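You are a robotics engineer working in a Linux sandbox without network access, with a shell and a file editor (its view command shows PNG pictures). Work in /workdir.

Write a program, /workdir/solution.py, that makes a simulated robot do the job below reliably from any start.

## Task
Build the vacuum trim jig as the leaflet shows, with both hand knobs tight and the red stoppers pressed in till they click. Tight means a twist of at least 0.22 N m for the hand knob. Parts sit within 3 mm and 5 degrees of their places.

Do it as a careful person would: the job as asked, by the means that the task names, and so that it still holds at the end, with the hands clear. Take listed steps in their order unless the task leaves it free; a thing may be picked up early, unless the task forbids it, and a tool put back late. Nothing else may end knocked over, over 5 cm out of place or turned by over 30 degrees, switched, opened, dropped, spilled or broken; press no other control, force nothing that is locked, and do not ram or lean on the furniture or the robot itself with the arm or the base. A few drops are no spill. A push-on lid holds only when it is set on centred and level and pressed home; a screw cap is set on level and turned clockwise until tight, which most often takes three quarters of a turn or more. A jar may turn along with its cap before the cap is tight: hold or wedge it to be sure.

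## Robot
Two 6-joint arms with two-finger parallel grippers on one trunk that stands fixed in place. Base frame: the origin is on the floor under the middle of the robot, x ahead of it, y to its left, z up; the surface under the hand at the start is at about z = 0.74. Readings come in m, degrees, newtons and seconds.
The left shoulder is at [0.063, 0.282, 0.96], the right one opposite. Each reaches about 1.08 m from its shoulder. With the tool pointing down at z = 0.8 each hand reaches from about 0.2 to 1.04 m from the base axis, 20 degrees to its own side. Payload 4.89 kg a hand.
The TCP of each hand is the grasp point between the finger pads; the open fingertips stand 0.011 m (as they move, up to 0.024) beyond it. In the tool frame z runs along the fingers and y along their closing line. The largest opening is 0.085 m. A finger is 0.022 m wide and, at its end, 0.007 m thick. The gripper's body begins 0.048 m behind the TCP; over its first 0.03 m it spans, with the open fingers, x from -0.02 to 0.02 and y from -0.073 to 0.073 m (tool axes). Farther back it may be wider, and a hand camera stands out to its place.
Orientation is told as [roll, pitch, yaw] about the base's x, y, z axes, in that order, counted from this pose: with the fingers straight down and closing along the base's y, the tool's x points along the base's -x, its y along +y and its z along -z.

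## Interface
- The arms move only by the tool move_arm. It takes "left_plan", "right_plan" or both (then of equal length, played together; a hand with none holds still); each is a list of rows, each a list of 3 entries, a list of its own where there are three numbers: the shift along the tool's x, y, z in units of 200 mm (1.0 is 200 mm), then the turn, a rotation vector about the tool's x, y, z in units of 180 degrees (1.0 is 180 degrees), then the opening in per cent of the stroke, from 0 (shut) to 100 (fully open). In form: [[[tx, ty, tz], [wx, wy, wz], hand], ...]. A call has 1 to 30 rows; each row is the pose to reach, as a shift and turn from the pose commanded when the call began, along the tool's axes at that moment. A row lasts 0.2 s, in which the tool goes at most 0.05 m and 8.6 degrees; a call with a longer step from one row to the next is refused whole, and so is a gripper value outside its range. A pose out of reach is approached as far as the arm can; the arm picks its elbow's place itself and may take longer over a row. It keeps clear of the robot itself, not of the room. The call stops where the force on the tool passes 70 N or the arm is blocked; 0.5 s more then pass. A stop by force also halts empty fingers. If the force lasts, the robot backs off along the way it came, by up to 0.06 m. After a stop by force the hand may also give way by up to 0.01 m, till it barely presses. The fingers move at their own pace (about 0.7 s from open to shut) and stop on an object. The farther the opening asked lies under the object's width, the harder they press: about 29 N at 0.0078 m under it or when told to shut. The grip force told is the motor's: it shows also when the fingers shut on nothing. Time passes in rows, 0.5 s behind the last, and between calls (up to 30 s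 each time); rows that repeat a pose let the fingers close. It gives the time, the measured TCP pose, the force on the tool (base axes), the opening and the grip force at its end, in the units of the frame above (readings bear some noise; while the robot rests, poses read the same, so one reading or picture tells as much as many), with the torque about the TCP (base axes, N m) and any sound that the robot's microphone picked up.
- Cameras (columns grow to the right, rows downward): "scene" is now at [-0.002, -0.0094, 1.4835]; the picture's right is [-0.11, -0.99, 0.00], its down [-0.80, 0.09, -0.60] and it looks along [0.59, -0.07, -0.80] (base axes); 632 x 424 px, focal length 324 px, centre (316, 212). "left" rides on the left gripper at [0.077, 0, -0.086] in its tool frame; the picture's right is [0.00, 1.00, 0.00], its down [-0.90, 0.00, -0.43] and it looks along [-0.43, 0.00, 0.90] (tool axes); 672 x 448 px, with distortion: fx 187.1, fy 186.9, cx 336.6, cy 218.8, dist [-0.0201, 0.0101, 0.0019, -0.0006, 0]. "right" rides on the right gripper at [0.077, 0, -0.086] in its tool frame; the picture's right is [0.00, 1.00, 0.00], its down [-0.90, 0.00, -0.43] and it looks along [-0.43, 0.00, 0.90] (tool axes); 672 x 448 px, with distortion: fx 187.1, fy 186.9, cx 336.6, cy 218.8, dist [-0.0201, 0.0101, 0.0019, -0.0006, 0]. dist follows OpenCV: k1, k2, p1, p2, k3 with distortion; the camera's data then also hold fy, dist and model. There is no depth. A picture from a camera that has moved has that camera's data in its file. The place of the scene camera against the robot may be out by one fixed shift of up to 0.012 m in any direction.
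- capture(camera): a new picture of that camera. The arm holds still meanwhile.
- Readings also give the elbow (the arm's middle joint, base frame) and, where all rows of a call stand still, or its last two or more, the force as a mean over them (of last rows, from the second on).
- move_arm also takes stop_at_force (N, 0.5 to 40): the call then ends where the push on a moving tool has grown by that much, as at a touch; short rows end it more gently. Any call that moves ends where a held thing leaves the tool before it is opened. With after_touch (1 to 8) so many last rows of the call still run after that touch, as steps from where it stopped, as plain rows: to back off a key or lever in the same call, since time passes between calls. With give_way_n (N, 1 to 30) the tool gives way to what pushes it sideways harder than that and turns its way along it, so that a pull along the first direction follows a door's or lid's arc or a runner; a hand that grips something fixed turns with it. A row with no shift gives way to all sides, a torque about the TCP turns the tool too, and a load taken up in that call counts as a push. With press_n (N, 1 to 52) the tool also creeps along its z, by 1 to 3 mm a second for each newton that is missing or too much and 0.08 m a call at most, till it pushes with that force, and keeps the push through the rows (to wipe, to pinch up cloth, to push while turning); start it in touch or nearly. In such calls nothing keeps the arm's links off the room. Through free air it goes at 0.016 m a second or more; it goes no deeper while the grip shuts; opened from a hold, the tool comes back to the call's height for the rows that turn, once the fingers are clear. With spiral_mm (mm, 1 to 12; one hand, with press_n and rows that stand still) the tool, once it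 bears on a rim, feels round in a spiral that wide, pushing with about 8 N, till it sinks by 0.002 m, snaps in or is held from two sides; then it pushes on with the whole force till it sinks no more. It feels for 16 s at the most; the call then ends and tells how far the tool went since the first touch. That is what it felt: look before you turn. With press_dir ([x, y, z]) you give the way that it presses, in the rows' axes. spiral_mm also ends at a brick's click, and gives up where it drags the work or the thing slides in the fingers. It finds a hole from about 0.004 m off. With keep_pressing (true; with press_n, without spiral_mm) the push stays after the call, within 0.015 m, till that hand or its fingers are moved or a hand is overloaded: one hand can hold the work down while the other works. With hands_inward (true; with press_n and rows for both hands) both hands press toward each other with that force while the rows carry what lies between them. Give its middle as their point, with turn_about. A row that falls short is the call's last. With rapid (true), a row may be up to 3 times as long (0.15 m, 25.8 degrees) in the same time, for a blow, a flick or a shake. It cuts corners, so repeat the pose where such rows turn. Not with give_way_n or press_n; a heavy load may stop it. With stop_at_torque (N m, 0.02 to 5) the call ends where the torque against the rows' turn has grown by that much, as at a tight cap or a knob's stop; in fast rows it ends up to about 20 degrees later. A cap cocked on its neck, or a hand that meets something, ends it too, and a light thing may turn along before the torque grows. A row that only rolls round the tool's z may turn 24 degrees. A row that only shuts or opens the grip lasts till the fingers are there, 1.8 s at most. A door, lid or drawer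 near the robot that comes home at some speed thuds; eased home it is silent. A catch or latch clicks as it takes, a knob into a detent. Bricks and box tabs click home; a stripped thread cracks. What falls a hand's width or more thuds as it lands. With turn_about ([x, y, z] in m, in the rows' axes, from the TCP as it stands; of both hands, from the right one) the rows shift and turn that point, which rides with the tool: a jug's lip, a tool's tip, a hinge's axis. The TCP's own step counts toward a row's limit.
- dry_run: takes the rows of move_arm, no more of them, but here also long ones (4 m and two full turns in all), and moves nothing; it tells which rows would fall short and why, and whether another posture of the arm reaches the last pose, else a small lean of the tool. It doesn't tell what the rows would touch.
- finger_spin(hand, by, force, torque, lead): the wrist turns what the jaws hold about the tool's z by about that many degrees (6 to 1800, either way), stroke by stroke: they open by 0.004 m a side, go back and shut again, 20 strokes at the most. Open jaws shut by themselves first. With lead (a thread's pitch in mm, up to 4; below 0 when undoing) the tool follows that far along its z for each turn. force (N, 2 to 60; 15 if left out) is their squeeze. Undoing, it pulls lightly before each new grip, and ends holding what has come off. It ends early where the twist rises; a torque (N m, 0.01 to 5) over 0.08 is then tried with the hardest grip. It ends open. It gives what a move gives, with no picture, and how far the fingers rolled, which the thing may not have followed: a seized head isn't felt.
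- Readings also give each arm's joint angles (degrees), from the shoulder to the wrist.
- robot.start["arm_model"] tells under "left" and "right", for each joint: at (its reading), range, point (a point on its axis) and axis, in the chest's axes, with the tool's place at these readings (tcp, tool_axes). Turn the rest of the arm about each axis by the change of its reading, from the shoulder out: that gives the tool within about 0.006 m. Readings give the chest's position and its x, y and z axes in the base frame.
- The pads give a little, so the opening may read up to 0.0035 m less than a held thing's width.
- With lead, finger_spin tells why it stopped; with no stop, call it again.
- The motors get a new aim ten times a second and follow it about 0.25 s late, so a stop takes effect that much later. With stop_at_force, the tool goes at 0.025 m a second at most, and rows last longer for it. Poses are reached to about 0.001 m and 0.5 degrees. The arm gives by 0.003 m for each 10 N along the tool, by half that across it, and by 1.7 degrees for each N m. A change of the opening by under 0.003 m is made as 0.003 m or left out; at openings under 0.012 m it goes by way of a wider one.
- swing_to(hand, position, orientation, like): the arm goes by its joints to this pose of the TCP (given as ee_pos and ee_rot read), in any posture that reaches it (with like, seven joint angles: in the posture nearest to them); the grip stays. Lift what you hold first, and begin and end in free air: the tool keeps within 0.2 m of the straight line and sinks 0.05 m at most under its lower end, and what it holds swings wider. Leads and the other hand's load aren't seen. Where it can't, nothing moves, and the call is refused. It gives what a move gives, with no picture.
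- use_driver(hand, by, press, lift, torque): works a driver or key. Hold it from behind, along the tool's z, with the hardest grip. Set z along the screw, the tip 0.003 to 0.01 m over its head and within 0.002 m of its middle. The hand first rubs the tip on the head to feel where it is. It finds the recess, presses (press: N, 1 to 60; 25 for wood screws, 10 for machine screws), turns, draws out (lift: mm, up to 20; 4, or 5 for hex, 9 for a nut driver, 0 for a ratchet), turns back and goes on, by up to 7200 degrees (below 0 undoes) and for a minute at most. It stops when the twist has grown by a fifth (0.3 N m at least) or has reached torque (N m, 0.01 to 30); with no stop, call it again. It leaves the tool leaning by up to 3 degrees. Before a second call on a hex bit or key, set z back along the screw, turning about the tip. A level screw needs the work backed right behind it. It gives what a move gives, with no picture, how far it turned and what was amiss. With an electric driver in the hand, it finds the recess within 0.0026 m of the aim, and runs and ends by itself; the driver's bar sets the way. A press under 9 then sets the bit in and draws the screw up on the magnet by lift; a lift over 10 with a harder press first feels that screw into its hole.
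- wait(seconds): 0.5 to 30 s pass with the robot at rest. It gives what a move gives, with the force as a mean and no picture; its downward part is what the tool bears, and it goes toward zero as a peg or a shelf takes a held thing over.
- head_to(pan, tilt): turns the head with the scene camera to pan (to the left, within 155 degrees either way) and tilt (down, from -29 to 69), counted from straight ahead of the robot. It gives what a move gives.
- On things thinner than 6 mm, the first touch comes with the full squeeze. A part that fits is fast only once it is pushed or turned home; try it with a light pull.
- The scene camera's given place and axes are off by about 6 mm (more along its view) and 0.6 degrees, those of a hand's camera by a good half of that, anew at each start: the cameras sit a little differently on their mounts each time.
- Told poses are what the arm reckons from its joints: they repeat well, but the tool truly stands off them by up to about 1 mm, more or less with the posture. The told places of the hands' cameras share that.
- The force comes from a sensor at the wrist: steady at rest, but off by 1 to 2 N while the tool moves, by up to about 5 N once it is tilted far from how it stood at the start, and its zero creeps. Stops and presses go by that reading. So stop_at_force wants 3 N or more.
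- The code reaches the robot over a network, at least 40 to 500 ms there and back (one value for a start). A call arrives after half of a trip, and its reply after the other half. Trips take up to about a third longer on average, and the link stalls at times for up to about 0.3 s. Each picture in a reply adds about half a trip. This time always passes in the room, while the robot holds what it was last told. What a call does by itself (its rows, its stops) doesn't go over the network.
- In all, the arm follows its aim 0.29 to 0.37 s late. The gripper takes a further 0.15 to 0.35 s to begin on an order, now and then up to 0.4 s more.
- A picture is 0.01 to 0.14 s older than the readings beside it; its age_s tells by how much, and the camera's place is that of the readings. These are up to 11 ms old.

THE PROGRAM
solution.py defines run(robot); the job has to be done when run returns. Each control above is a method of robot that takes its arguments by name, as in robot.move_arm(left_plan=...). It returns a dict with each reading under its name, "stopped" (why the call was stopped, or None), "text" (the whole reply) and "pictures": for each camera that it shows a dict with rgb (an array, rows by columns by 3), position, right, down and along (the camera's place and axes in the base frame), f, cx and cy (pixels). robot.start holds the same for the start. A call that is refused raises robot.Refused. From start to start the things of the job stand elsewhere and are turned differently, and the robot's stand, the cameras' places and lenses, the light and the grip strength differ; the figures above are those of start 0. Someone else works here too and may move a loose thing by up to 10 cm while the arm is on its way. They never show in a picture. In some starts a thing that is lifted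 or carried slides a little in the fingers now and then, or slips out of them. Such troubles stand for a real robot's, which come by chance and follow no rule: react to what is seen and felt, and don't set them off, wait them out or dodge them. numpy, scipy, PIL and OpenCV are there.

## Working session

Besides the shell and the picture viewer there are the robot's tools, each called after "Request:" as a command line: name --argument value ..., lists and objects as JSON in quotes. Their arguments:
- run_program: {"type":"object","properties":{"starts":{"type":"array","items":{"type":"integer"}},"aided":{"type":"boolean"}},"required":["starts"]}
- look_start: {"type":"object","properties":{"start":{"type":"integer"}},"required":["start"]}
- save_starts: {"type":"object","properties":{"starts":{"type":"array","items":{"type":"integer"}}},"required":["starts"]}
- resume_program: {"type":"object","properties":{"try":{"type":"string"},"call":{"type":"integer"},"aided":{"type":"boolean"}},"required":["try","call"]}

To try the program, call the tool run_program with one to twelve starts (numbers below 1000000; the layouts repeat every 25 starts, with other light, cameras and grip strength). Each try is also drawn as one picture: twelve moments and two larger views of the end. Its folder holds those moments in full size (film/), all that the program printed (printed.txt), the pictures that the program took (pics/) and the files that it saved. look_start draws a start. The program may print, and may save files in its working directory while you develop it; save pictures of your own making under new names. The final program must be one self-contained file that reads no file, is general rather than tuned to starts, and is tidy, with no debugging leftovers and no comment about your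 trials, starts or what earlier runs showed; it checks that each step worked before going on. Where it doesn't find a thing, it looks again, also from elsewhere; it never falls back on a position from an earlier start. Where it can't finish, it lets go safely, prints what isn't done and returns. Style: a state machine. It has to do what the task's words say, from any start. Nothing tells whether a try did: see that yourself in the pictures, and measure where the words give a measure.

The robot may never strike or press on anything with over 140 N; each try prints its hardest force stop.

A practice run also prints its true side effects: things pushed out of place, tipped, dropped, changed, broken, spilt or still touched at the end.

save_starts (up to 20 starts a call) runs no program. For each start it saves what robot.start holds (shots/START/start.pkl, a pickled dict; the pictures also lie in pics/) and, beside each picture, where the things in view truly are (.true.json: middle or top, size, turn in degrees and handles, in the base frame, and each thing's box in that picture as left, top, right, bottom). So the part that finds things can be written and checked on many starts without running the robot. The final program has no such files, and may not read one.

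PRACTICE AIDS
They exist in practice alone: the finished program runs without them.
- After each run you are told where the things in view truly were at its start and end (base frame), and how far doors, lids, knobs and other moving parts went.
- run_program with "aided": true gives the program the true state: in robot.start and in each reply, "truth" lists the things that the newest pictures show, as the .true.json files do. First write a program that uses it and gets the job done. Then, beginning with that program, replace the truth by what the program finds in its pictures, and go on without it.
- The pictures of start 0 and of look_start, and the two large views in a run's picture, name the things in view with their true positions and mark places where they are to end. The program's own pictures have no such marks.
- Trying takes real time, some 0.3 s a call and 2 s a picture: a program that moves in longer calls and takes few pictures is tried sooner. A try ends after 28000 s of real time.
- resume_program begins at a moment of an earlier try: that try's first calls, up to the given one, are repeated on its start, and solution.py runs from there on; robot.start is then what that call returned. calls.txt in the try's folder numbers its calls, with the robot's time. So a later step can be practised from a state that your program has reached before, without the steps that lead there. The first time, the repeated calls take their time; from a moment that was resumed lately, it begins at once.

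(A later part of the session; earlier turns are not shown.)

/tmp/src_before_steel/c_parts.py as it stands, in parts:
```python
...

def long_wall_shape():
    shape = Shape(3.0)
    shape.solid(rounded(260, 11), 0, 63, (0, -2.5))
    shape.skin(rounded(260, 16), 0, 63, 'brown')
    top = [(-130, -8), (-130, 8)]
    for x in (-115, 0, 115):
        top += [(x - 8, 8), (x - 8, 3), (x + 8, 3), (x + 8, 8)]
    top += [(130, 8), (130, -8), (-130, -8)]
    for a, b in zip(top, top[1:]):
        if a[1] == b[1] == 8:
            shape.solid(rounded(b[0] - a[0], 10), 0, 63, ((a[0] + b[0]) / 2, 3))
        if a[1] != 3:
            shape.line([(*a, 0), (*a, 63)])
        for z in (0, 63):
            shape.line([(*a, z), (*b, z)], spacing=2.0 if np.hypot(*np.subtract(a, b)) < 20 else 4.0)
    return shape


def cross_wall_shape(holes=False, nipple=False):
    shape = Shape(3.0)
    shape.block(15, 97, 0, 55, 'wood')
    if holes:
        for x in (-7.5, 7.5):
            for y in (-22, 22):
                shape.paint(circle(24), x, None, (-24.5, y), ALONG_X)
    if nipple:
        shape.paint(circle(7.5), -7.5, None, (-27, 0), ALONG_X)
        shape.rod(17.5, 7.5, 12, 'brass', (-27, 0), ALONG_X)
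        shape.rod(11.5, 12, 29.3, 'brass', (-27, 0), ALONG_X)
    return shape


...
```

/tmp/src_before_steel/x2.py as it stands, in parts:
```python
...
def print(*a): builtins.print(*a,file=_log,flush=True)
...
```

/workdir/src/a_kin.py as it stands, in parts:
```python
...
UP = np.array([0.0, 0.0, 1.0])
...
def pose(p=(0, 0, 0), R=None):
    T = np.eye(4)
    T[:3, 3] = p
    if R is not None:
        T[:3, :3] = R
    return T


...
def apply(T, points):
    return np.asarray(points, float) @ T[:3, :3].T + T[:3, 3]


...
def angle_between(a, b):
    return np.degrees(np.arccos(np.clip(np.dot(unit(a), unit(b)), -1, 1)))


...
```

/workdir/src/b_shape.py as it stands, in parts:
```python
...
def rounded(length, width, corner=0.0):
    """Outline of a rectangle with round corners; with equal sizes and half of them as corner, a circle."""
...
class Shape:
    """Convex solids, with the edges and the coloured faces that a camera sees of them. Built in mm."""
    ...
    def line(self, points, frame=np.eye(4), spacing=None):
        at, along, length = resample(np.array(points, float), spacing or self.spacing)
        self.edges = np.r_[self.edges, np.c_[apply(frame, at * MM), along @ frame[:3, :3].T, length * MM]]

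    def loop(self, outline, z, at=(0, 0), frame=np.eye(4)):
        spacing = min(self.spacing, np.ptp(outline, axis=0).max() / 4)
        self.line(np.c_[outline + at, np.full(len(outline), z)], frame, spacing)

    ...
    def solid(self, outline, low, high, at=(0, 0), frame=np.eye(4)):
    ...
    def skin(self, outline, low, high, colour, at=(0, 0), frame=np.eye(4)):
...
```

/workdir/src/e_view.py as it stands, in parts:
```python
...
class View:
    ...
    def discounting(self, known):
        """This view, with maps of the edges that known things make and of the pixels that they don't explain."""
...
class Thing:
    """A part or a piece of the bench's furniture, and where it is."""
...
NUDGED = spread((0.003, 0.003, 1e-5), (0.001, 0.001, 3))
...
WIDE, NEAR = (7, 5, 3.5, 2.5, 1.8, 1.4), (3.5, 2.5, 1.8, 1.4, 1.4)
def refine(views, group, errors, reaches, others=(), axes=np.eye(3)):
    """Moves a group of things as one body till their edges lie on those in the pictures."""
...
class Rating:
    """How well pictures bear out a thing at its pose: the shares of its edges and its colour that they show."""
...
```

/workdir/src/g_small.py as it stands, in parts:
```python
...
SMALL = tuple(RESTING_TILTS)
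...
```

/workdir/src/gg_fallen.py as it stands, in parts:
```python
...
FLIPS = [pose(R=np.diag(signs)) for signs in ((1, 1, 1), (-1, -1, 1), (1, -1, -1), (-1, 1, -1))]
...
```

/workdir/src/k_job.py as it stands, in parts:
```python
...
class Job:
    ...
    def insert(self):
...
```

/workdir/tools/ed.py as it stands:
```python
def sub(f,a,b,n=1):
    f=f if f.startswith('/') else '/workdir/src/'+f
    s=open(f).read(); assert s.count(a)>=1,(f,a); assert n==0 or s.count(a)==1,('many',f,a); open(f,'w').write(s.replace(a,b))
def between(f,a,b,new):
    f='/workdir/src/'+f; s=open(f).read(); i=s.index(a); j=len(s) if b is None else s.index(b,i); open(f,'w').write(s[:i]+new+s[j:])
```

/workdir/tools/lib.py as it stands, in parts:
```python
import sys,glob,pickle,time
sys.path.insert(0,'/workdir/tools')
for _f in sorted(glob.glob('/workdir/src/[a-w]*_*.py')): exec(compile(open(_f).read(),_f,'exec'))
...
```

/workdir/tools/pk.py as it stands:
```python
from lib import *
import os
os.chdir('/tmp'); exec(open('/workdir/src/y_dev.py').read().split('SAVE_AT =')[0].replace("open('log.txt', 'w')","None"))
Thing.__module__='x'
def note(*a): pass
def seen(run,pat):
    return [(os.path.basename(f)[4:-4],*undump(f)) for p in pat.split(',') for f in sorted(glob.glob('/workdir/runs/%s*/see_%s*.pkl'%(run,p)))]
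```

```bash
cd /workdir; cat src/h_plan.py
```

```text
# ---------------------------------------------------------------- how to hold and move a part

LEAST_GAP, WIDEST_GAP = 0.003, 0.007    # between an open finger and the part
KNOB_SWING = 0.056                      # the opening at which the fingers swing round a knob's bar
ROUND = ('ball', 'bushing', 'stopper', 'ring', 'dowel')
HALF_TURN = ('knob', 'baffle', 'plain wall', 'gasket', 'crown')


def faces(width, half, low, high, turns=(0,), places=(0,), frames=(np.eye(4),)):
    """Opposite faces that the fingers can take, square to y (mm): their length, bottom and top, and places on them."""
    return width, half, low, high, places, [frame @ pose(R=turn('z', degrees)) for degrees in turns for frame in frames]


def slab_faces(thickness, height, half, low, turns, places):
    """The sides of a slab, taken from its top or its bottom; and its top and bottom, taken from either side."""
    top, bottom, *sides = ([pose((0, 0, height / 2 * MM), turn('z', spin) @ turn('x', tilt)) for spin in turns]
                           for tilt in (0, 180, -90, 90))
    return [faces(thickness, half, low - height / 2, height / 2, [0], places, top + bottom),
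            faces(height, half, -thickness / 2, thickness / 2, [0], places, sides[0] + sides[1])]


GRIP_FACES = {
    'ball': [faces(16, 0, 14, 24)],
    'bushing': [faces(24, 0, 15.5, 24)],
    'stopper': [faces(18, 0, 9, 21)],
    'ring': [faces(22, 0, 0, 10)],
    'dowel': [faces(10, 0, 13, 34)],
    'knob': [faces(12, 18, 17, 30, places=(-12, 0, 12)), faces(44, 3, 14, 30, [90]),
             faces(30, 6, -5, 5, [0, 180], frames=[pose((0, 0, 0.015), turn('x', 90))])],
    'long wall': slab_faces(16, 63, 110, 33, [0, 180], range(-80, 81, 20)),
    'hose wall': slab_faces(15, 55, 48, 30, [90, 270], (-28, -22, 0, 22, 28)),
    'baffle': slab_faces(15, 55, 48, 37, [90], (-28, -14, 0, 14, 28)),
    'plain wall': slab_faces(15, 55, 48, 30, [90], (-28, -22, 0, 22, 28)),
    'gasket': [faces(16, 66, 0, 4, [0, 180], (-51, -38, -24, 0, 24, 38, 51), [pose((0, 0.052, 0))])],
    'nest': [faces(42, 38, 12, 28, [0, 180])],
    'crown': slab_faces(42, 22, 38, 0, [0], [0]),
}


def symmetric(kind, T, any_turn=False):
    """All poses in which a part lies just as it does at this one."""
    turns = range(0, 360, 15 if kind in ROUND or any_turn else 180 if kind in HALF_TURN else 360)
    poses = [T @ pose(R=turn('z', degrees)) for degrees in turns]
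    if kind in TWO_ENDED:
        poses += [S @ pose(2 * SHAPES[kind].middle, turn('x', 180)) for S in poses]
    return np.array(poses)


class Grasps:
    """Ways to hold a part at one width, or up to leeway under it: poses of the tool on the part, and how poor each is."""

    def __init__(self, kind, width, tools, costs, leeway=0.004):
        self.width, self.leeway = width, leeway
        self.hull, self.wanted = hand_hull(width + 0.001, width + 2 * LEAST_GAP)
        keep = (SHAPES[kind].hull.distance(self.hull, tools) >= self.wanted).all(0)
        self.tools, self.cost = tools[keep], costs[keep]


def pad_depth(points, width):
    """How far points, given in the tool's frame, lie within the outline of the pads."""
    beyond = points[:, 2] - fingertip(width)
    return np.minimum(0.011 - np.abs(points[:, 0]), np.minimum(-beyond, beyond + 0.036))


@cache
def face_grasps(kind):
    """All grasps that lay the pads flat on faces of a part."""
    groups = []
    for width, half, low, high, places, frames in GRIP_FACES[kind]:
        face = np.array([(u, 0, z) for u in np.arange(-half, half + 1, 2) for z in np.arange(low + 0.5, high)]) * MM
        tilts = range(-165, 181, 15) if kind in SMALL else range(-50, 51, 5 if kind == 'gasket' else 10)
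        depths = range(5) if kind == 'gasket' else range(-6 if kind == 'dowel' else 0, 17, 2)
        tools = np.array([pose((place * MM, 0, (low + high) / 2 * MM), turn('y', tilt) @ FINGERS_DOWN)
                          @ pose((aside * MM, 0, depth * MM - fingertip(width * MM)))
                          for tilt, place, aside, depth
                          in product(tilts, places, range(-9, 10, 3) if half < 10 else [0], depths)])
        weights = np.array([ramp(pad_depth(apply(back, face), width * MM), 0, 0.003) for back in inverse(tools)])
        share = weights.sum(1) / weights.sum(1).max()
        lever = weights @ face[:, 0] / (weights.sum(1) + 1e-9)
        costs, firm = 4 * (1 - share) ** 2 + (lever / 0.04) ** 2, share > (0.12 if kind == 'dowel' else 0.3)
        costs += 20 * np.maximum(0.3 - share, 0)
        groups.append(Grasps(kind, width * MM, np.concatenate([frame @ tools[firm] for frame in frames]),
                             np.tile(costs[firm], len(frames))))
    return groups


def pinches(thing):
    """Grasps from above on whatever of a part lies opposite, for parts whose faces the fingers can't get at."""
    points, found = apply(thing.pose, thing.shape.faces[:, :3]), {}
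    for bearing, lean, aside, depth in product(range(0, 360, 15), (-30, -15, 0, 15, 30), (-6, 0, 6), range(-3, 10, 3)):
        tool = pose(thing.middle, turn('z', bearing) @ turn('y', lean) @ FINGERS_DOWN) @ pose((aside * MM, 0, (depth - 24) * MM))
        local = apply(inverse(tool), points)
        local = local[pad_depth(local, 0.02) > 0]
        if len(local) > 10:
            ends = [local[side * local[:, 1] > (side * local[:, 1]).max() - 0.001].mean(0) for side in (-1, 1)]
            slant, span = angle_between(ends[1] - ends[0], (0, 1, 0)), np.ptp(local[:, 1])
            if slant < 38 and span > 0.008 and pad_depth(np.array(ends), 0.02).min() > 0.002:
                width = np.ceil(span / 0.003) * 0.003
                tool = tool @ pose((0, np.mean(ends, 0)[1], 0.024 - fingertip(width)))
                off = np.linalg.norm(np.cross(apply(inverse(tool), thing.middle) - ends[0], unit(ends[1] - ends[0])))
                found.setdefault(width, []).append((inverse(thing.pose) @ tool, (slant / 12) ** 2 + (off / 0.008) ** 2))
    return [Grasps(thing.kind, width, *map(np.array, zip(*ways)), 0.012) for width, ways in found.items()]


def backed_off(tool, distance):
    """The tool drawn back as nearly straight up as the planes of its pads allow."""
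    return shifted(tool, distance * unit(UP - tool[2, 1] * tool[:3, 1]))


def hand_room(arm, hull, wanted, tools, obstacles):
    """The room that hand and wrist have to spare at each of the tool's poses."""
    room = (clearance(hull, tools, obstacles) - wanted).min(0)
    for joints in arm.kinematics.wrist_joints(arm.kinematics.stance(tools)):
        poses = np.tile(np.eye(4), (len(tools), 1, 1))
        poses[:, :3, 3] = joints
        room = np.minimum(room, clearance(WRIST_HOUSING, poses, obstacles)[0])
    return room


def strain(arm, grasps, tools, obstacles, lift):
    """How awkward each of the tool's poses is for an arm; infinite where it can't be taken, or lifted from there."""
    stance = arm.kinematics.stance(tools)
    slack = np.minimum(arm.kinematics.slack(stance), arm.kinematics.slack(stance + (0, 0, lift, 0, 0, 0)))
    tilt = np.degrees(np.arccos(np.clip(-tools[:, 2, 2], -1, 1)))
    usable = (slack > 0) & (tools[:, 2, 3] + fingertip(grasps.width) * tools[:, 2, 2] - 0.011 * np.abs(tools[:, 2, 0]) > TABLE)
    room = np.zeros(len(tools))
    room[usable] = hand_room(arm, grasps.hull, grasps.wanted, tools[usable], obstacles)
    cost = ((tilt / 42) ** 2 + 10 * tools[:, 2, 1] ** 2 + (stance[:, 5] / 165) ** 6 + 0.1 * (stance[:, 5] / 90) ** 2
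            + ramp(slack, 0.015, 0) + 1.5 * ramp(room, 0.005, 0.0008) ** 3)
    for T in arm.shunned:
        alike = (np.abs(tools[:, :3, 1] @ T[:3, 1]) > 0.9) & (tools[:, :3, 2] @ T[:3, 2] > 0.97)
        cost += 3 * alike * ramp(np.linalg.norm(tools[:, :3, 3] - T[:3, 3], axis=1), 0.02, 0)
    return np.where(room > 0.0008, cost, np.inf)


def stroke_strain(arm, grasps, tools, axis, obstacles):
    """How awkward it is to screw a knob down by half turns that begin at each of the tool's poses."""
    wide = copy(grasps)
    wide.hull, wide.wanted = hand_hull(grasps.width, KNOB_SWING)
    cost = (np.degrees(np.arccos(np.clip(-tools[:, 2, 2], -1, 1))) / 12) ** 2
    cost[(arm.kinematics.stance(tools)[:, 5] < 14) | (np.abs(tools[:, 2, 1]) > 0.01) | (grasps.width > 0.02)] = np.inf
    for degrees in range(0, 181, 20):
        usable = np.isfinite(cost)
        turned = turned_about(np.eye(4), axis, -degrees) @ tools[usable]
        cost[usable] += strain(arm, wide, turned, obstacles, 0.007) / 10
    return cost


class Stop:
    """A place where a part is taken up or set down: for each arm and grasp, its best pose there and the cost."""

    def __init__(self, groups, poses, extras, arms, obstacles, screwed=False):
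        self.ways = [(arm, grasps, k) for arm in arms for grasps in groups for k in range(len(grasps.tools))]
        costs = []
        for arm, grasps in product(arms, groups):
            upward = np.einsum('pi,gij->jpg', poses[:, 2, :3], grasps.tools[:, :3, :3])
            row, column = np.nonzero((upward[2] < -0.44) & (np.abs(upward[1]) < 0.76))
            costs.append(np.full(upward.shape[1:], np.inf))
            tools = poses[row] @ grasps.tools[column]
            cost = strain(arm, grasps, tools, obstacles, 0.025 if screwed else 0.05) + grasps.cost[column] / 2
            for stud in np.unique(poses[:, :3, 3], axis=0) if screwed else ():
                mine = np.isfinite(cost) & (poses[row, :3, 3] == stud).all(1)
                cost[mine] += stroke_strain(arm, grasps, tools[mine], stud, obstacles)
            costs[-1][row, column] = cost
        costs = np.concatenate(costs, 1) + np.reshape(extras, (-1, 1))
        self.poses, self.best, self.cost = poses, costs.argmin(0), costs.min(0)


class Transfer:
    """The best way to take a part from one stop to another in one grasp."""

    def __init__(self, source, target):
        costs = source.cost + target.cost
        k = costs.argmin()
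        self.cost = costs[k]
        self.arm, self.grasps, row = source.ways[k]
        self.grasp = self.grasps.tools[row]
        self.start, self.end, self.choice = source.poses[source.best[k]], target.poses[target.best[k]], target.best[k]


def resting_poses(kind, toppled):
    """The poses in which a part lies still over the origin, and how unsafe each is; a toppled slab may lie on any side."""
    shape, sides = SHAPES[kind], [np.eye(3)]
    if toppled and kind in SMALL:
        sides = [turn('x', tilt) for tilt in RESTING_TILTS[kind]]
    elif toppled and kind not in ('gasket', 'nest'):
        sides = [R for R in SIDES_DOWN.as_matrix()[2:] if kind != 'hose wall' or R[2, 0] > -0.5]
    for side in sides:
        level = abs(side[2, 2]) > 0.99
        for yaw in range(0, 180 if level and kind in HALF_TURN else 360, 360 if level and kind in ROUND else 30):
            R = turn('z', yaw) @ side
            risk = {'ball': 2, 'dowel': 1, 'gasket': 6}.get(kind, 0) if side[2, 2] > 0.99 else 3 * (kind not in SMALL)
            yield pose(-R @ shape.middle * (1, 1, 0) - (shape.corners @ R[2]).min() * UP, R), risk


def room_for(kind, poses, obstacles):
    """How far a part is from the obstacles at each of the poses."""
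    return np.min([thing.shape.hull.distance(SHAPES[kind].hull, inverse(thing.pose) @ poses).min(0) for thing in obstacles], 0)


def free_spots(kind, region, obstacles, arms, count):
    """Places on the bench with much room for a part, far enough apart and in easy reach."""
    points = region.points(0.02).reshape(-1, 3)
    probe = Hull([np.array([[0, 0, 0.004], [0, 0, 0.05]])], SIDES)
    room = np.min([thing.shape.hull.distance(probe, inverse(thing.pose) @ np.array([pose(p) for p in points]))[0]
                   for thing in obstacles], axis=0)
    far = np.array([np.linalg.norm((points - arm.kinematics.shoulder)[:, :2], axis=1) for arm in arms])
    spots = []
    for distance in (*far, far.max(0)) * count:
        worth = np.minimum(room, SHAPES[kind].radius + 0.06) - 0.25 * np.maximum(distance - 0.62, 0)
        spots.append(points[worth.argmax()])
        room = np.where(np.linalg.norm(points - spots[-1], axis=1) < 0.07, 0, room)
    return spots


def resting_places(kind, origin, region, obstacles, arms):
    """Poses in which a part, taken up at origin, can lie on the bench with room round it, and how unsafe each is."""
    for spot in free_spots(kind, region, obstacles, arms, 2):
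        for T, risk in resting_poses(kind, origin[2, 2] < 0.9):
            T = shifted(T, spot)
            if room_for(kind, T[None], obstacles)[0] > 0.012:
                yield T, risk


def relay_transfer(kind, source, target, arms, obstacles, region):
    """The first leg of the best way to the target on which the part is set down and taken anew, and its whole cost."""
    arrivals, departures = [], []
    for T, risk in resting_places(kind, source.poses[0], region, obstacles, arms):
        departures.append(Stop(face_grasps(kind), symmetric(kind, T), 1 + risk, arms, obstacles))
        arrivals.append(departures[-1])
        if kind == 'gasket' or kind in ROUND and abs(T[2, 2]) < 0.9:
            level = pose(T[:3, 3] * (1, 1, 0) + (TABLE + 0.018) * UP, turn('z', yaw_of(T)) @ turn('x', 90))
            poses = np.r_[symmetric(kind, T), symmetric(kind, shifted(T, 0.008 * UP) if kind == 'gasket' else level)]
            arrivals[-1] = Stop(face_grasps(kind), poses, np.repeat([1, 3], len(poses) // 2), arms, obstacles)
    onward = np.array([(stop.cost + target.cost).min() for stop in departures])
    between = np.array([[(a.cost + b.cost).min() for b in arrivals] for a in departures])
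    for _ in range(2 if arrivals else 0):
        onward = np.minimum(onward, (between + onward).min(1))
    legs = [(Transfer(source, stop), rest) for stop, rest in zip(arrivals, onward)]
    return min(((leg, leg.cost + rest) for leg, rest in legs), key=lambda way: way[1], default=(None, np.inf))


def pinch_transfer(thing, arms, obstacles, region):
    """The best way to pinch a part as it lies and to put it down, lying just so, where there is room."""
    groups, foot = pinches(thing), thing.corners[:, 2].min()
    centred = shifted(thing.pose, (0.002 - foot) * UP - thing.middle * (1, 1, 0))
    poses = [flat_pose(*spot, yaw) @ centred for spot in free_spots(thing.kind, region, obstacles, arms, 1)
             for yaw in range(0, 360, 45)]
    stops = [Stop(groups, np.array(options), 0, arms, obstacles) for options in ([thing.pose], poses) if groups]
    return Transfer(*stops) if stops else None


def way_down(arm, grasps, origin, obstacles, region):
    """The best pose at which to let go of the part in a hand, as it is held now."""
    kind, held = arm.load.kind, copy(grasps)
    held.tools, held.cost = inverse(arm.hold)[None], np.zeros(1)
    places = list(resting_places(kind, origin, region, obstacles, [arm])) + [(origin, 4)]
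    options = [(shifted(S, drop * UP), risk + 400 * drop) for T, risk in places for S in symmetric(kind, T)
               for drop in (0, 0.004, 0.01, 0.025)]
    poses, risks = map(np.array, zip(*options))
    stop = Stop([held], poses, risks, [arm], obstacles)
    return poses[stop.best[0]] if np.isfinite(stop.cost[0]) else shifted(origin, 0.02 * UP)


def fingertips_on(point, tilts):
    """Poses of the tool at which the shut fingertips stand on a point: flat, or if tilted, by an edge."""
    return np.array([pose(point, turn('y', tilt) @ FINGERS_DOWN) @ pose((0.011 * np.sign(tilt), 0, -fingertip(0)))
                     for tilt in tilts])


def drag_transfer(thing, arms, obstacles, loose, region):
    """The best way to draw a part along under the shut fingertips, to where the fingers can take it."""
    shape, kind = thing.shape, thing.kind
    top = apply(thing.pose, shape.faces[shape.faces[:, 3:6] @ thing.pose[2, :3] > 0.6, :3])
    top = top[np.argsort(np.linalg.norm((top - thing.middle)[:, :2], axis=1))]
    places = list(product(top[np.geomspace(1, len(top), 10).astype(int) - 1], (0.001, 0.005, 0.011), range(0, 360, 30)))
    tools = np.concatenate([flat_pose(*point + height * UP, spin) @ fingertips_on((0, 0, 0), (0, -20, 20, -40, 40))
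                            for point, height, spin in places])
    costs = np.repeat([(np.linalg.norm(point - thing.middle) / 0.04) ** 2 + 200 * height for point, height, _ in places], 5)
    lengthwise = thing.pose[:3, np.ptp(shape.corners, axis=0).argmax()]
    ends, extras = [], []
    for bearing in np.arctan2(lengthwise[1], lengthwise[0]) + np.arange(16) * np.pi / 8:
        path = np.array([shifted(thing.pose, way * np.array([np.cos(bearing), np.sin(bearing), 0])) for way in np.arange(19) * 0.01])
        rooms = (room_for(kind, path, things) for things in ([t for t in obstacles if t not in loose], obstacles))
        clear, untouched = (np.minimum.accumulate(room) > min(room[0], 0.003) - 0.002 for room in rooms)
        for k in (3, 5, 8, 12, 18):
            if clear[k] and region.holds(apply(path[k], shape.middle)):
                taking = Stop(face_grasps(kind), symmetric(kind, path[k]), 0, arms, obstacles).cost.min()
                ends.append(path[k])
                extras.append(min(taking, 12) + 0.15 * k + 5 * (not untouched[k])
                              + 3 * ramp(room_for(kind, path[k:k + 1], obstacles)[0], 0.03, 0))
    groups = [Grasps(kind, 0, inverse(thing.pose) @ tools, costs)]
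    if ends and len(groups[0].tools):
        return Transfer(Stop(groups, thing.pose[None], 0, arms, obstacles), Stop(groups, np.array(ends), extras, arms, obstacles))


def press_pose(arm, stopper, obstacles):
    """The tool's pose at which the shut fingertips stand on a stopper."""
    tools = fingertips_on(0.0215 * UP, (0, -10, 10, -20, 20, -30, 30))
    poses = symmetric('stopper', stopper.pose)
    turns = [gap(T @ tools[0], arm.aim)[1] / 200 for T in poses]
    stop = Stop([Grasps('stopper', 0, tools, np.zeros(len(tools)))], poses, turns, [arm], obstacles)
    way = Transfer(stop, stop)
    if not np.isfinite(way.cost):
        raise Upset('the hand finds no way to press a stopper')
    return way.start @ way.grasp


def shift_into_reach(base, home, tools, arms, obstacles):
    """The shortest free shift of the base that lets an arm take each of the tool's poses, which go along with it.

    The base stays within 46 mm of its home.
    """
    steps = np.arange(-46, 47) * MM
    shifts = grid(np.eye(4), steps, steps, 0).reshape(-1, 3)
    shifts = shifts[np.argsort(np.linalg.norm(shifts, axis=1))]
    shifts = shifts[np.linalg.norm(base.pose[:3, 3] + shifts - home, axis=1) < 0.046]
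    moved = np.array([pose(shift) for shift in shifts])[:, None] @ tools
    slack = np.max([arm.kinematics.slack(arm.kinematics.stance(moved)) for arm in arms], 0)
    for shift in shifts[slack.min(1) > 0.003]:
        room = room_for('base', np.array([shifted(base.pose, share * shift) for share in np.linspace(0, 1, 6)]), obstacles)
        if room.min() >= min(room[0], 0.004):
            return shift
    return np.zeros(3)
```

```bash
cd /workdir; cat > /tmp/p.py <<'EOF'
import sys; sys.path.insert(0,'/workdir/tools')
from ed import *
between('c_parts.py','def long_wall_shape','def cross_wall_shape','''def long_wall_shape():
    """Its three grooves are open at the top and end 8 mm over its foot."""
    shape = Shape(3.0)
    shape.solid(rounded(260, 11), 0, 63, (0, -2.5))
    shape.skin(rounded(260, 16), 0, 63, 'brown')
    shape.loop(rounded(260, 16), 0)
    top = [(-130, -8), (-130, 8)]
    for x in (-115, 0, 115):
        top += [(x - 8, 8), (x - 8, 3), (x + 8, 3), (x + 8, 8)]
        shape.line([(x - 8, 8, 8), (x + 8, 8, 8)], spacing=2.0)
    for a, b in pairwise(top + [(130, 8), (130, -8), (-130, -8)]):
        if a[1] == b[1] == 8:
            shape.solid(rounded(b[0] - a[0], 10), 0, 63, ((a[0] + b[0]) / 2, 3))
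        if a[1] != 3:
            shape.line([(*a, 8 * (abs(a[0]) < 130)), (*a, 63)])
        shape.line([(*a, 63), (*b, 63)], spacing=2.0 if np.hypot(*np.subtract(a, b)) < 20 else 4.0)
    return shape


''')
EOF
python /tmp/p.py
cat > tools/t_flip.py <<'EOF'
from pk import *
def ways(views,part,others):
    out=[]
    for flip in FLIPS:
        m=part.shape.middle*(0,0,1); th=Thing(part.kind,part.pose@pose(m)@flip@pose(-m))
        refine(views,[th],NUDGED,NEAR[2:],others); r=Rating(views,th,others); out.append((r.evidence,r.edges))
    return np.array(out)
for run in sys.argv[2:]:
  for name,views,things in seen(run,sys.argv[1]):
    v=views[0]
    if 'survey' in name:
        if len(views)>3: continue
        parts=[t for t in things if t.kind in ('long wall','hose wall','baffle') and t.pose[2,2]<0.9]
    else: parts=[min([t for t in things if t.kind not in ('base','rack','rest','leaflet')],key=lambda t:np.linalg.norm(t.middle-apply(v.tool,(0,0,0.06))))]
    for part in parts:
        if part.kind in SMALL: continue
        others=[t for t in things if t is not part]; w=[v.discounting(others) for v in views]
        o=ways(w,part,others); print(run,name,part.kind,'tilt %.0f'%angle_between(part.pose[:3,2],UP),'e %.2f'%o[0,1],np.round(o[:,0]-o[0,0]))
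EOF
cd tools; export OMP_NUM_THREADS=1 OPENBLAS_NUM_THREADS=1; python t_flip.py '0[0-3]*fetch' 039_start0 039_start14 039_start3 039_start21 > /tmp/o1 & python t_flip.py '0[0-3]*survey' 039_start0 039_start14 039_start3 039_start21 > /tmp/o2; wait; cat /tmp/o1 /tmp/o2 | sed 's/039_start//'
```

```text
   0.0 began Sat Dec 26 17:11:28 2026
0 0069_fetch long wall tilt 0 e 0.81 [  0. -30. -15.  -8.]
0 0082_fetch long wall tilt 91 e 0.68 [   0. -102.  -99.   -2.]
0 0098_fetch long wall tilt 90 e 0.36 [  0. -74. -18. -30.]
0 0117_fetch long wall tilt 84 e 0.79 [  0. -28. -33.   1.]
0 0132_fetch long wall tilt 90 e 0.72 [ 0. -4.  3.  7.]
0 0204_fetch long wall tilt 0 e 0.68 [ 0. -1. 21. 20.]
0 0311_fetch long wall tilt 0 e 0.64 [ 0.  3. 25. 21.]
0 0363_fetch long wall tilt 90 e 0.65 [  0. -73. -64.  -7.]
0 0379_fetch long wall tilt 90 e 0.80 [  0. -17.   5.   9.]
0 0393_fetch long wall tilt 0 e 0.86 [  0. -31.  -9.   0.]
14 0069_fetch long wall tilt 0 e 0.85 [  0. -44. -18.  -5.]
14 0082_fetch long wall tilt 0 e 0.87 [  0. -39. -19.  -9.]
14 0098_fetch long wall tilt 0 e 0.87 [  0. -45. -17.  -5.]
14 0112_fetch long wall tilt 89 e 0.65 [  0. -31. -34.  -5.]
14 0127_fetch long wall tilt 90 e 0.77 [ 0. -8. 10. 14.]
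14 0154_fetch hose wall tilt 0 e 0.78 [  0. -53.  -1. -53.]
14 0168_fetch hose wall tilt 88 e 0.60 [  0. -56. -17. -57.]
14 0182_fetch hose wall tilt 90 e 0.69 [  0. -14.  -1. -14.]
14 0252_fetch hose wall tilt 3 e 0.37 [  0. -13.   1. -13.]
3 0069_fetch long wall tilt 0 e 0.81 [  0. -31. -15.  -6.]
3 0082_fetch long wall tilt 0 e 0.86 [  0. -39. -23. -11.]
3 0098_fetch long wall tilt 0 e 0.87 [  0. -14.   2.   5.]
3 0113_fetch long wall tilt 0 e 0.79 [  0. -25.  -8.  -1.]
3 0125_fetch long wall tilt 1 e 0.79 [  0. -28.  -9.  -2.]
3 0141_fetch hose wall tilt 0 e 0.05 [ 0. -2. -1. -4.]
3 0150_fetch hose wall tilt 88 e 0.69 [  0. -26.  -9. -26.]
3 0164_fetch hose wall tilt 90 e 0.66 [  0. -29. -12. -29.]
3 0176_fetch hose wall tilt 88 e 0.65 [  0. -36. -13. -35.]
3 0191_fetch hose wall tilt 90 e 0.72 [  0. -11.  -1. -10.]
3 0205_fetch hose wall tilt 89 e 0.69 [  0. -35.  -5. -36.]
3 0220_fetch hose wall tilt 90 e 0.77 [  0. -18.  -2. -16.]
3 0236_fetch baffle tilt 0 e 0.73 [0. 0. 0. 0.]
3 0249_fetch baffle tilt 2 e 0.68 [0. 2. 1. 0.]
3 0266_fetch plain wall tilt 0 e 0.79 [0. 0. 0. 1.]
3 0279_fetch plain wall tilt 87 e 0.75 [ 0.  0. -0. -0.]
3 0293_fetch plain wall tilt 99 e 0.79 [ 0. -1. -0.  1.]
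3 0304_fetch plain wall tilt 99 e 0.81 [ 0. -0.  1.  1.]
3 0315_fetch plain wall tilt 99 e 0.85 [ 0.  1.  0. -0.]
3 0325_fetch plain wall tilt 99 e 0.77 [0. 1. 2. 2.]
3 0339_fetch plain wall tilt 90 e 0.77 [ 0. -1. -1. -1.]
3 0372_fetch gasket tilt 17 e 0.53 [ 0. -1. -2. -2.]
3 0389_fetch nest tilt 0 e 0.69 [   0.    1. -565. -572.]
21 0069_fetch long wall tilt 0 e 0.72 [  0. -26.  -9.  -4.]
21 0082_fetch long wall tilt 0 e 0.72 [  0. -27. -11.  -4.]
21 0096_fetch long wall tilt 0 e 0.76 [  0. -55. -47. -38.]
21 0109_fetch long wall tilt 1 e 0.82 [  0. -20.   4.  10.]
21 0125_fetch hose wall tilt 0 e 0.79 [  0. -52.  -1. -50.]
21 0138_fetch baffle tilt 0 e 0.85 [0. 0. 1. 0.]
21 0151_fetch baffle tilt 88 e 0.85 [  0.   1. -46. -46.]
21 0166_fetch baffle tilt 90 e 0.66 [0. 1. 1. 0.]
21 0180_fetch plain wall tilt 0 e 0.78 [0. 0. 0. 0.]
21 0195_fetch plain wall tilt 0 e 0.78 [0. 1. 1. 0.]
21 0237_fetch nest tilt 0 e 0.67 [   0.   -2. -516. -525.]
21 0250_fetch nest tilt 0 e 0.69 [   0.   -3. -490. -490.]
   0.0 began Sat Dec 26 17:11:28 2026
0 0080_survey long wall tilt 91 e 0.72 [   0. -134. -140.  -53.]
0 0080_survey long wall tilt 89 e 0.78 [   0. -108. -141.  -76.]
0 0095_survey long wall tilt 90 e 0.51 [  0. -76. -99. -19.]
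0 0095_survey long wall tilt 89 e 0.00 [0. 0. 0. 0.]
0 0114_survey long wall tilt 89 e 0.00 [0. 0. 0. 0.]
0 0114_survey long wall tilt 84 e 0.54 [  0. -76. -84.  -3.]
0 0130_survey long wall tilt 89 e 0.77 [  0. -50. -73. -38.]
0 0130_survey long wall tilt 90 e 0.47 [  0. -12.  -5.  15.]
0 0202_survey long wall tilt 89 e 0.70 [  0. -81. -96. -53.]
0 0309_survey long wall tilt 89 e 0.69 [  0. -75. -87. -43.]
0 0361_survey long wall tilt 90 e 0.76 [   0. -160. -171.  -66.]
0 0376_survey long wall tilt 90 e 0.63 [   0. -107.  -79.  -35.]
14 0109_survey long wall tilt 89 e 0.58 [  0. -47. -52. -11.]
14 0125_survey long wall tilt 90 e 0.66 [  0. -74. -38.  26.]
14 0165_survey hose wall tilt 88 e 0.77 [  0. -24.  -7. -25.]
14 0180_survey hose wall tilt 90 e 0.63 [   0. -121.  -25. -125.]
3 0148_survey hose wall tilt 88 e 0.66 [  0. -18.  -5. -18.]
3 0162_survey hose wall tilt 90 e 0.61 [  0. -64. -27. -63.]
3 0174_survey hose wall tilt 88 e 0.69 [  0. -47. -17. -46.]
3 0188_survey hose wall tilt 90 e 0.44 [   0. -101.  -36. -101.]
3 0202_survey hose wall tilt 89 e 0.62 [  0. -56. -18. -54.]
3 0217_survey hose wall tilt 90 e 0.42 [  0. -79. -34. -75.]
21 0149_survey baffle tilt 88 e 0.79 [  0.  -1. -84. -83.]
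21 0163_survey baffle tilt 90 e 0.50 [  0.  -0. -32. -32.]
```

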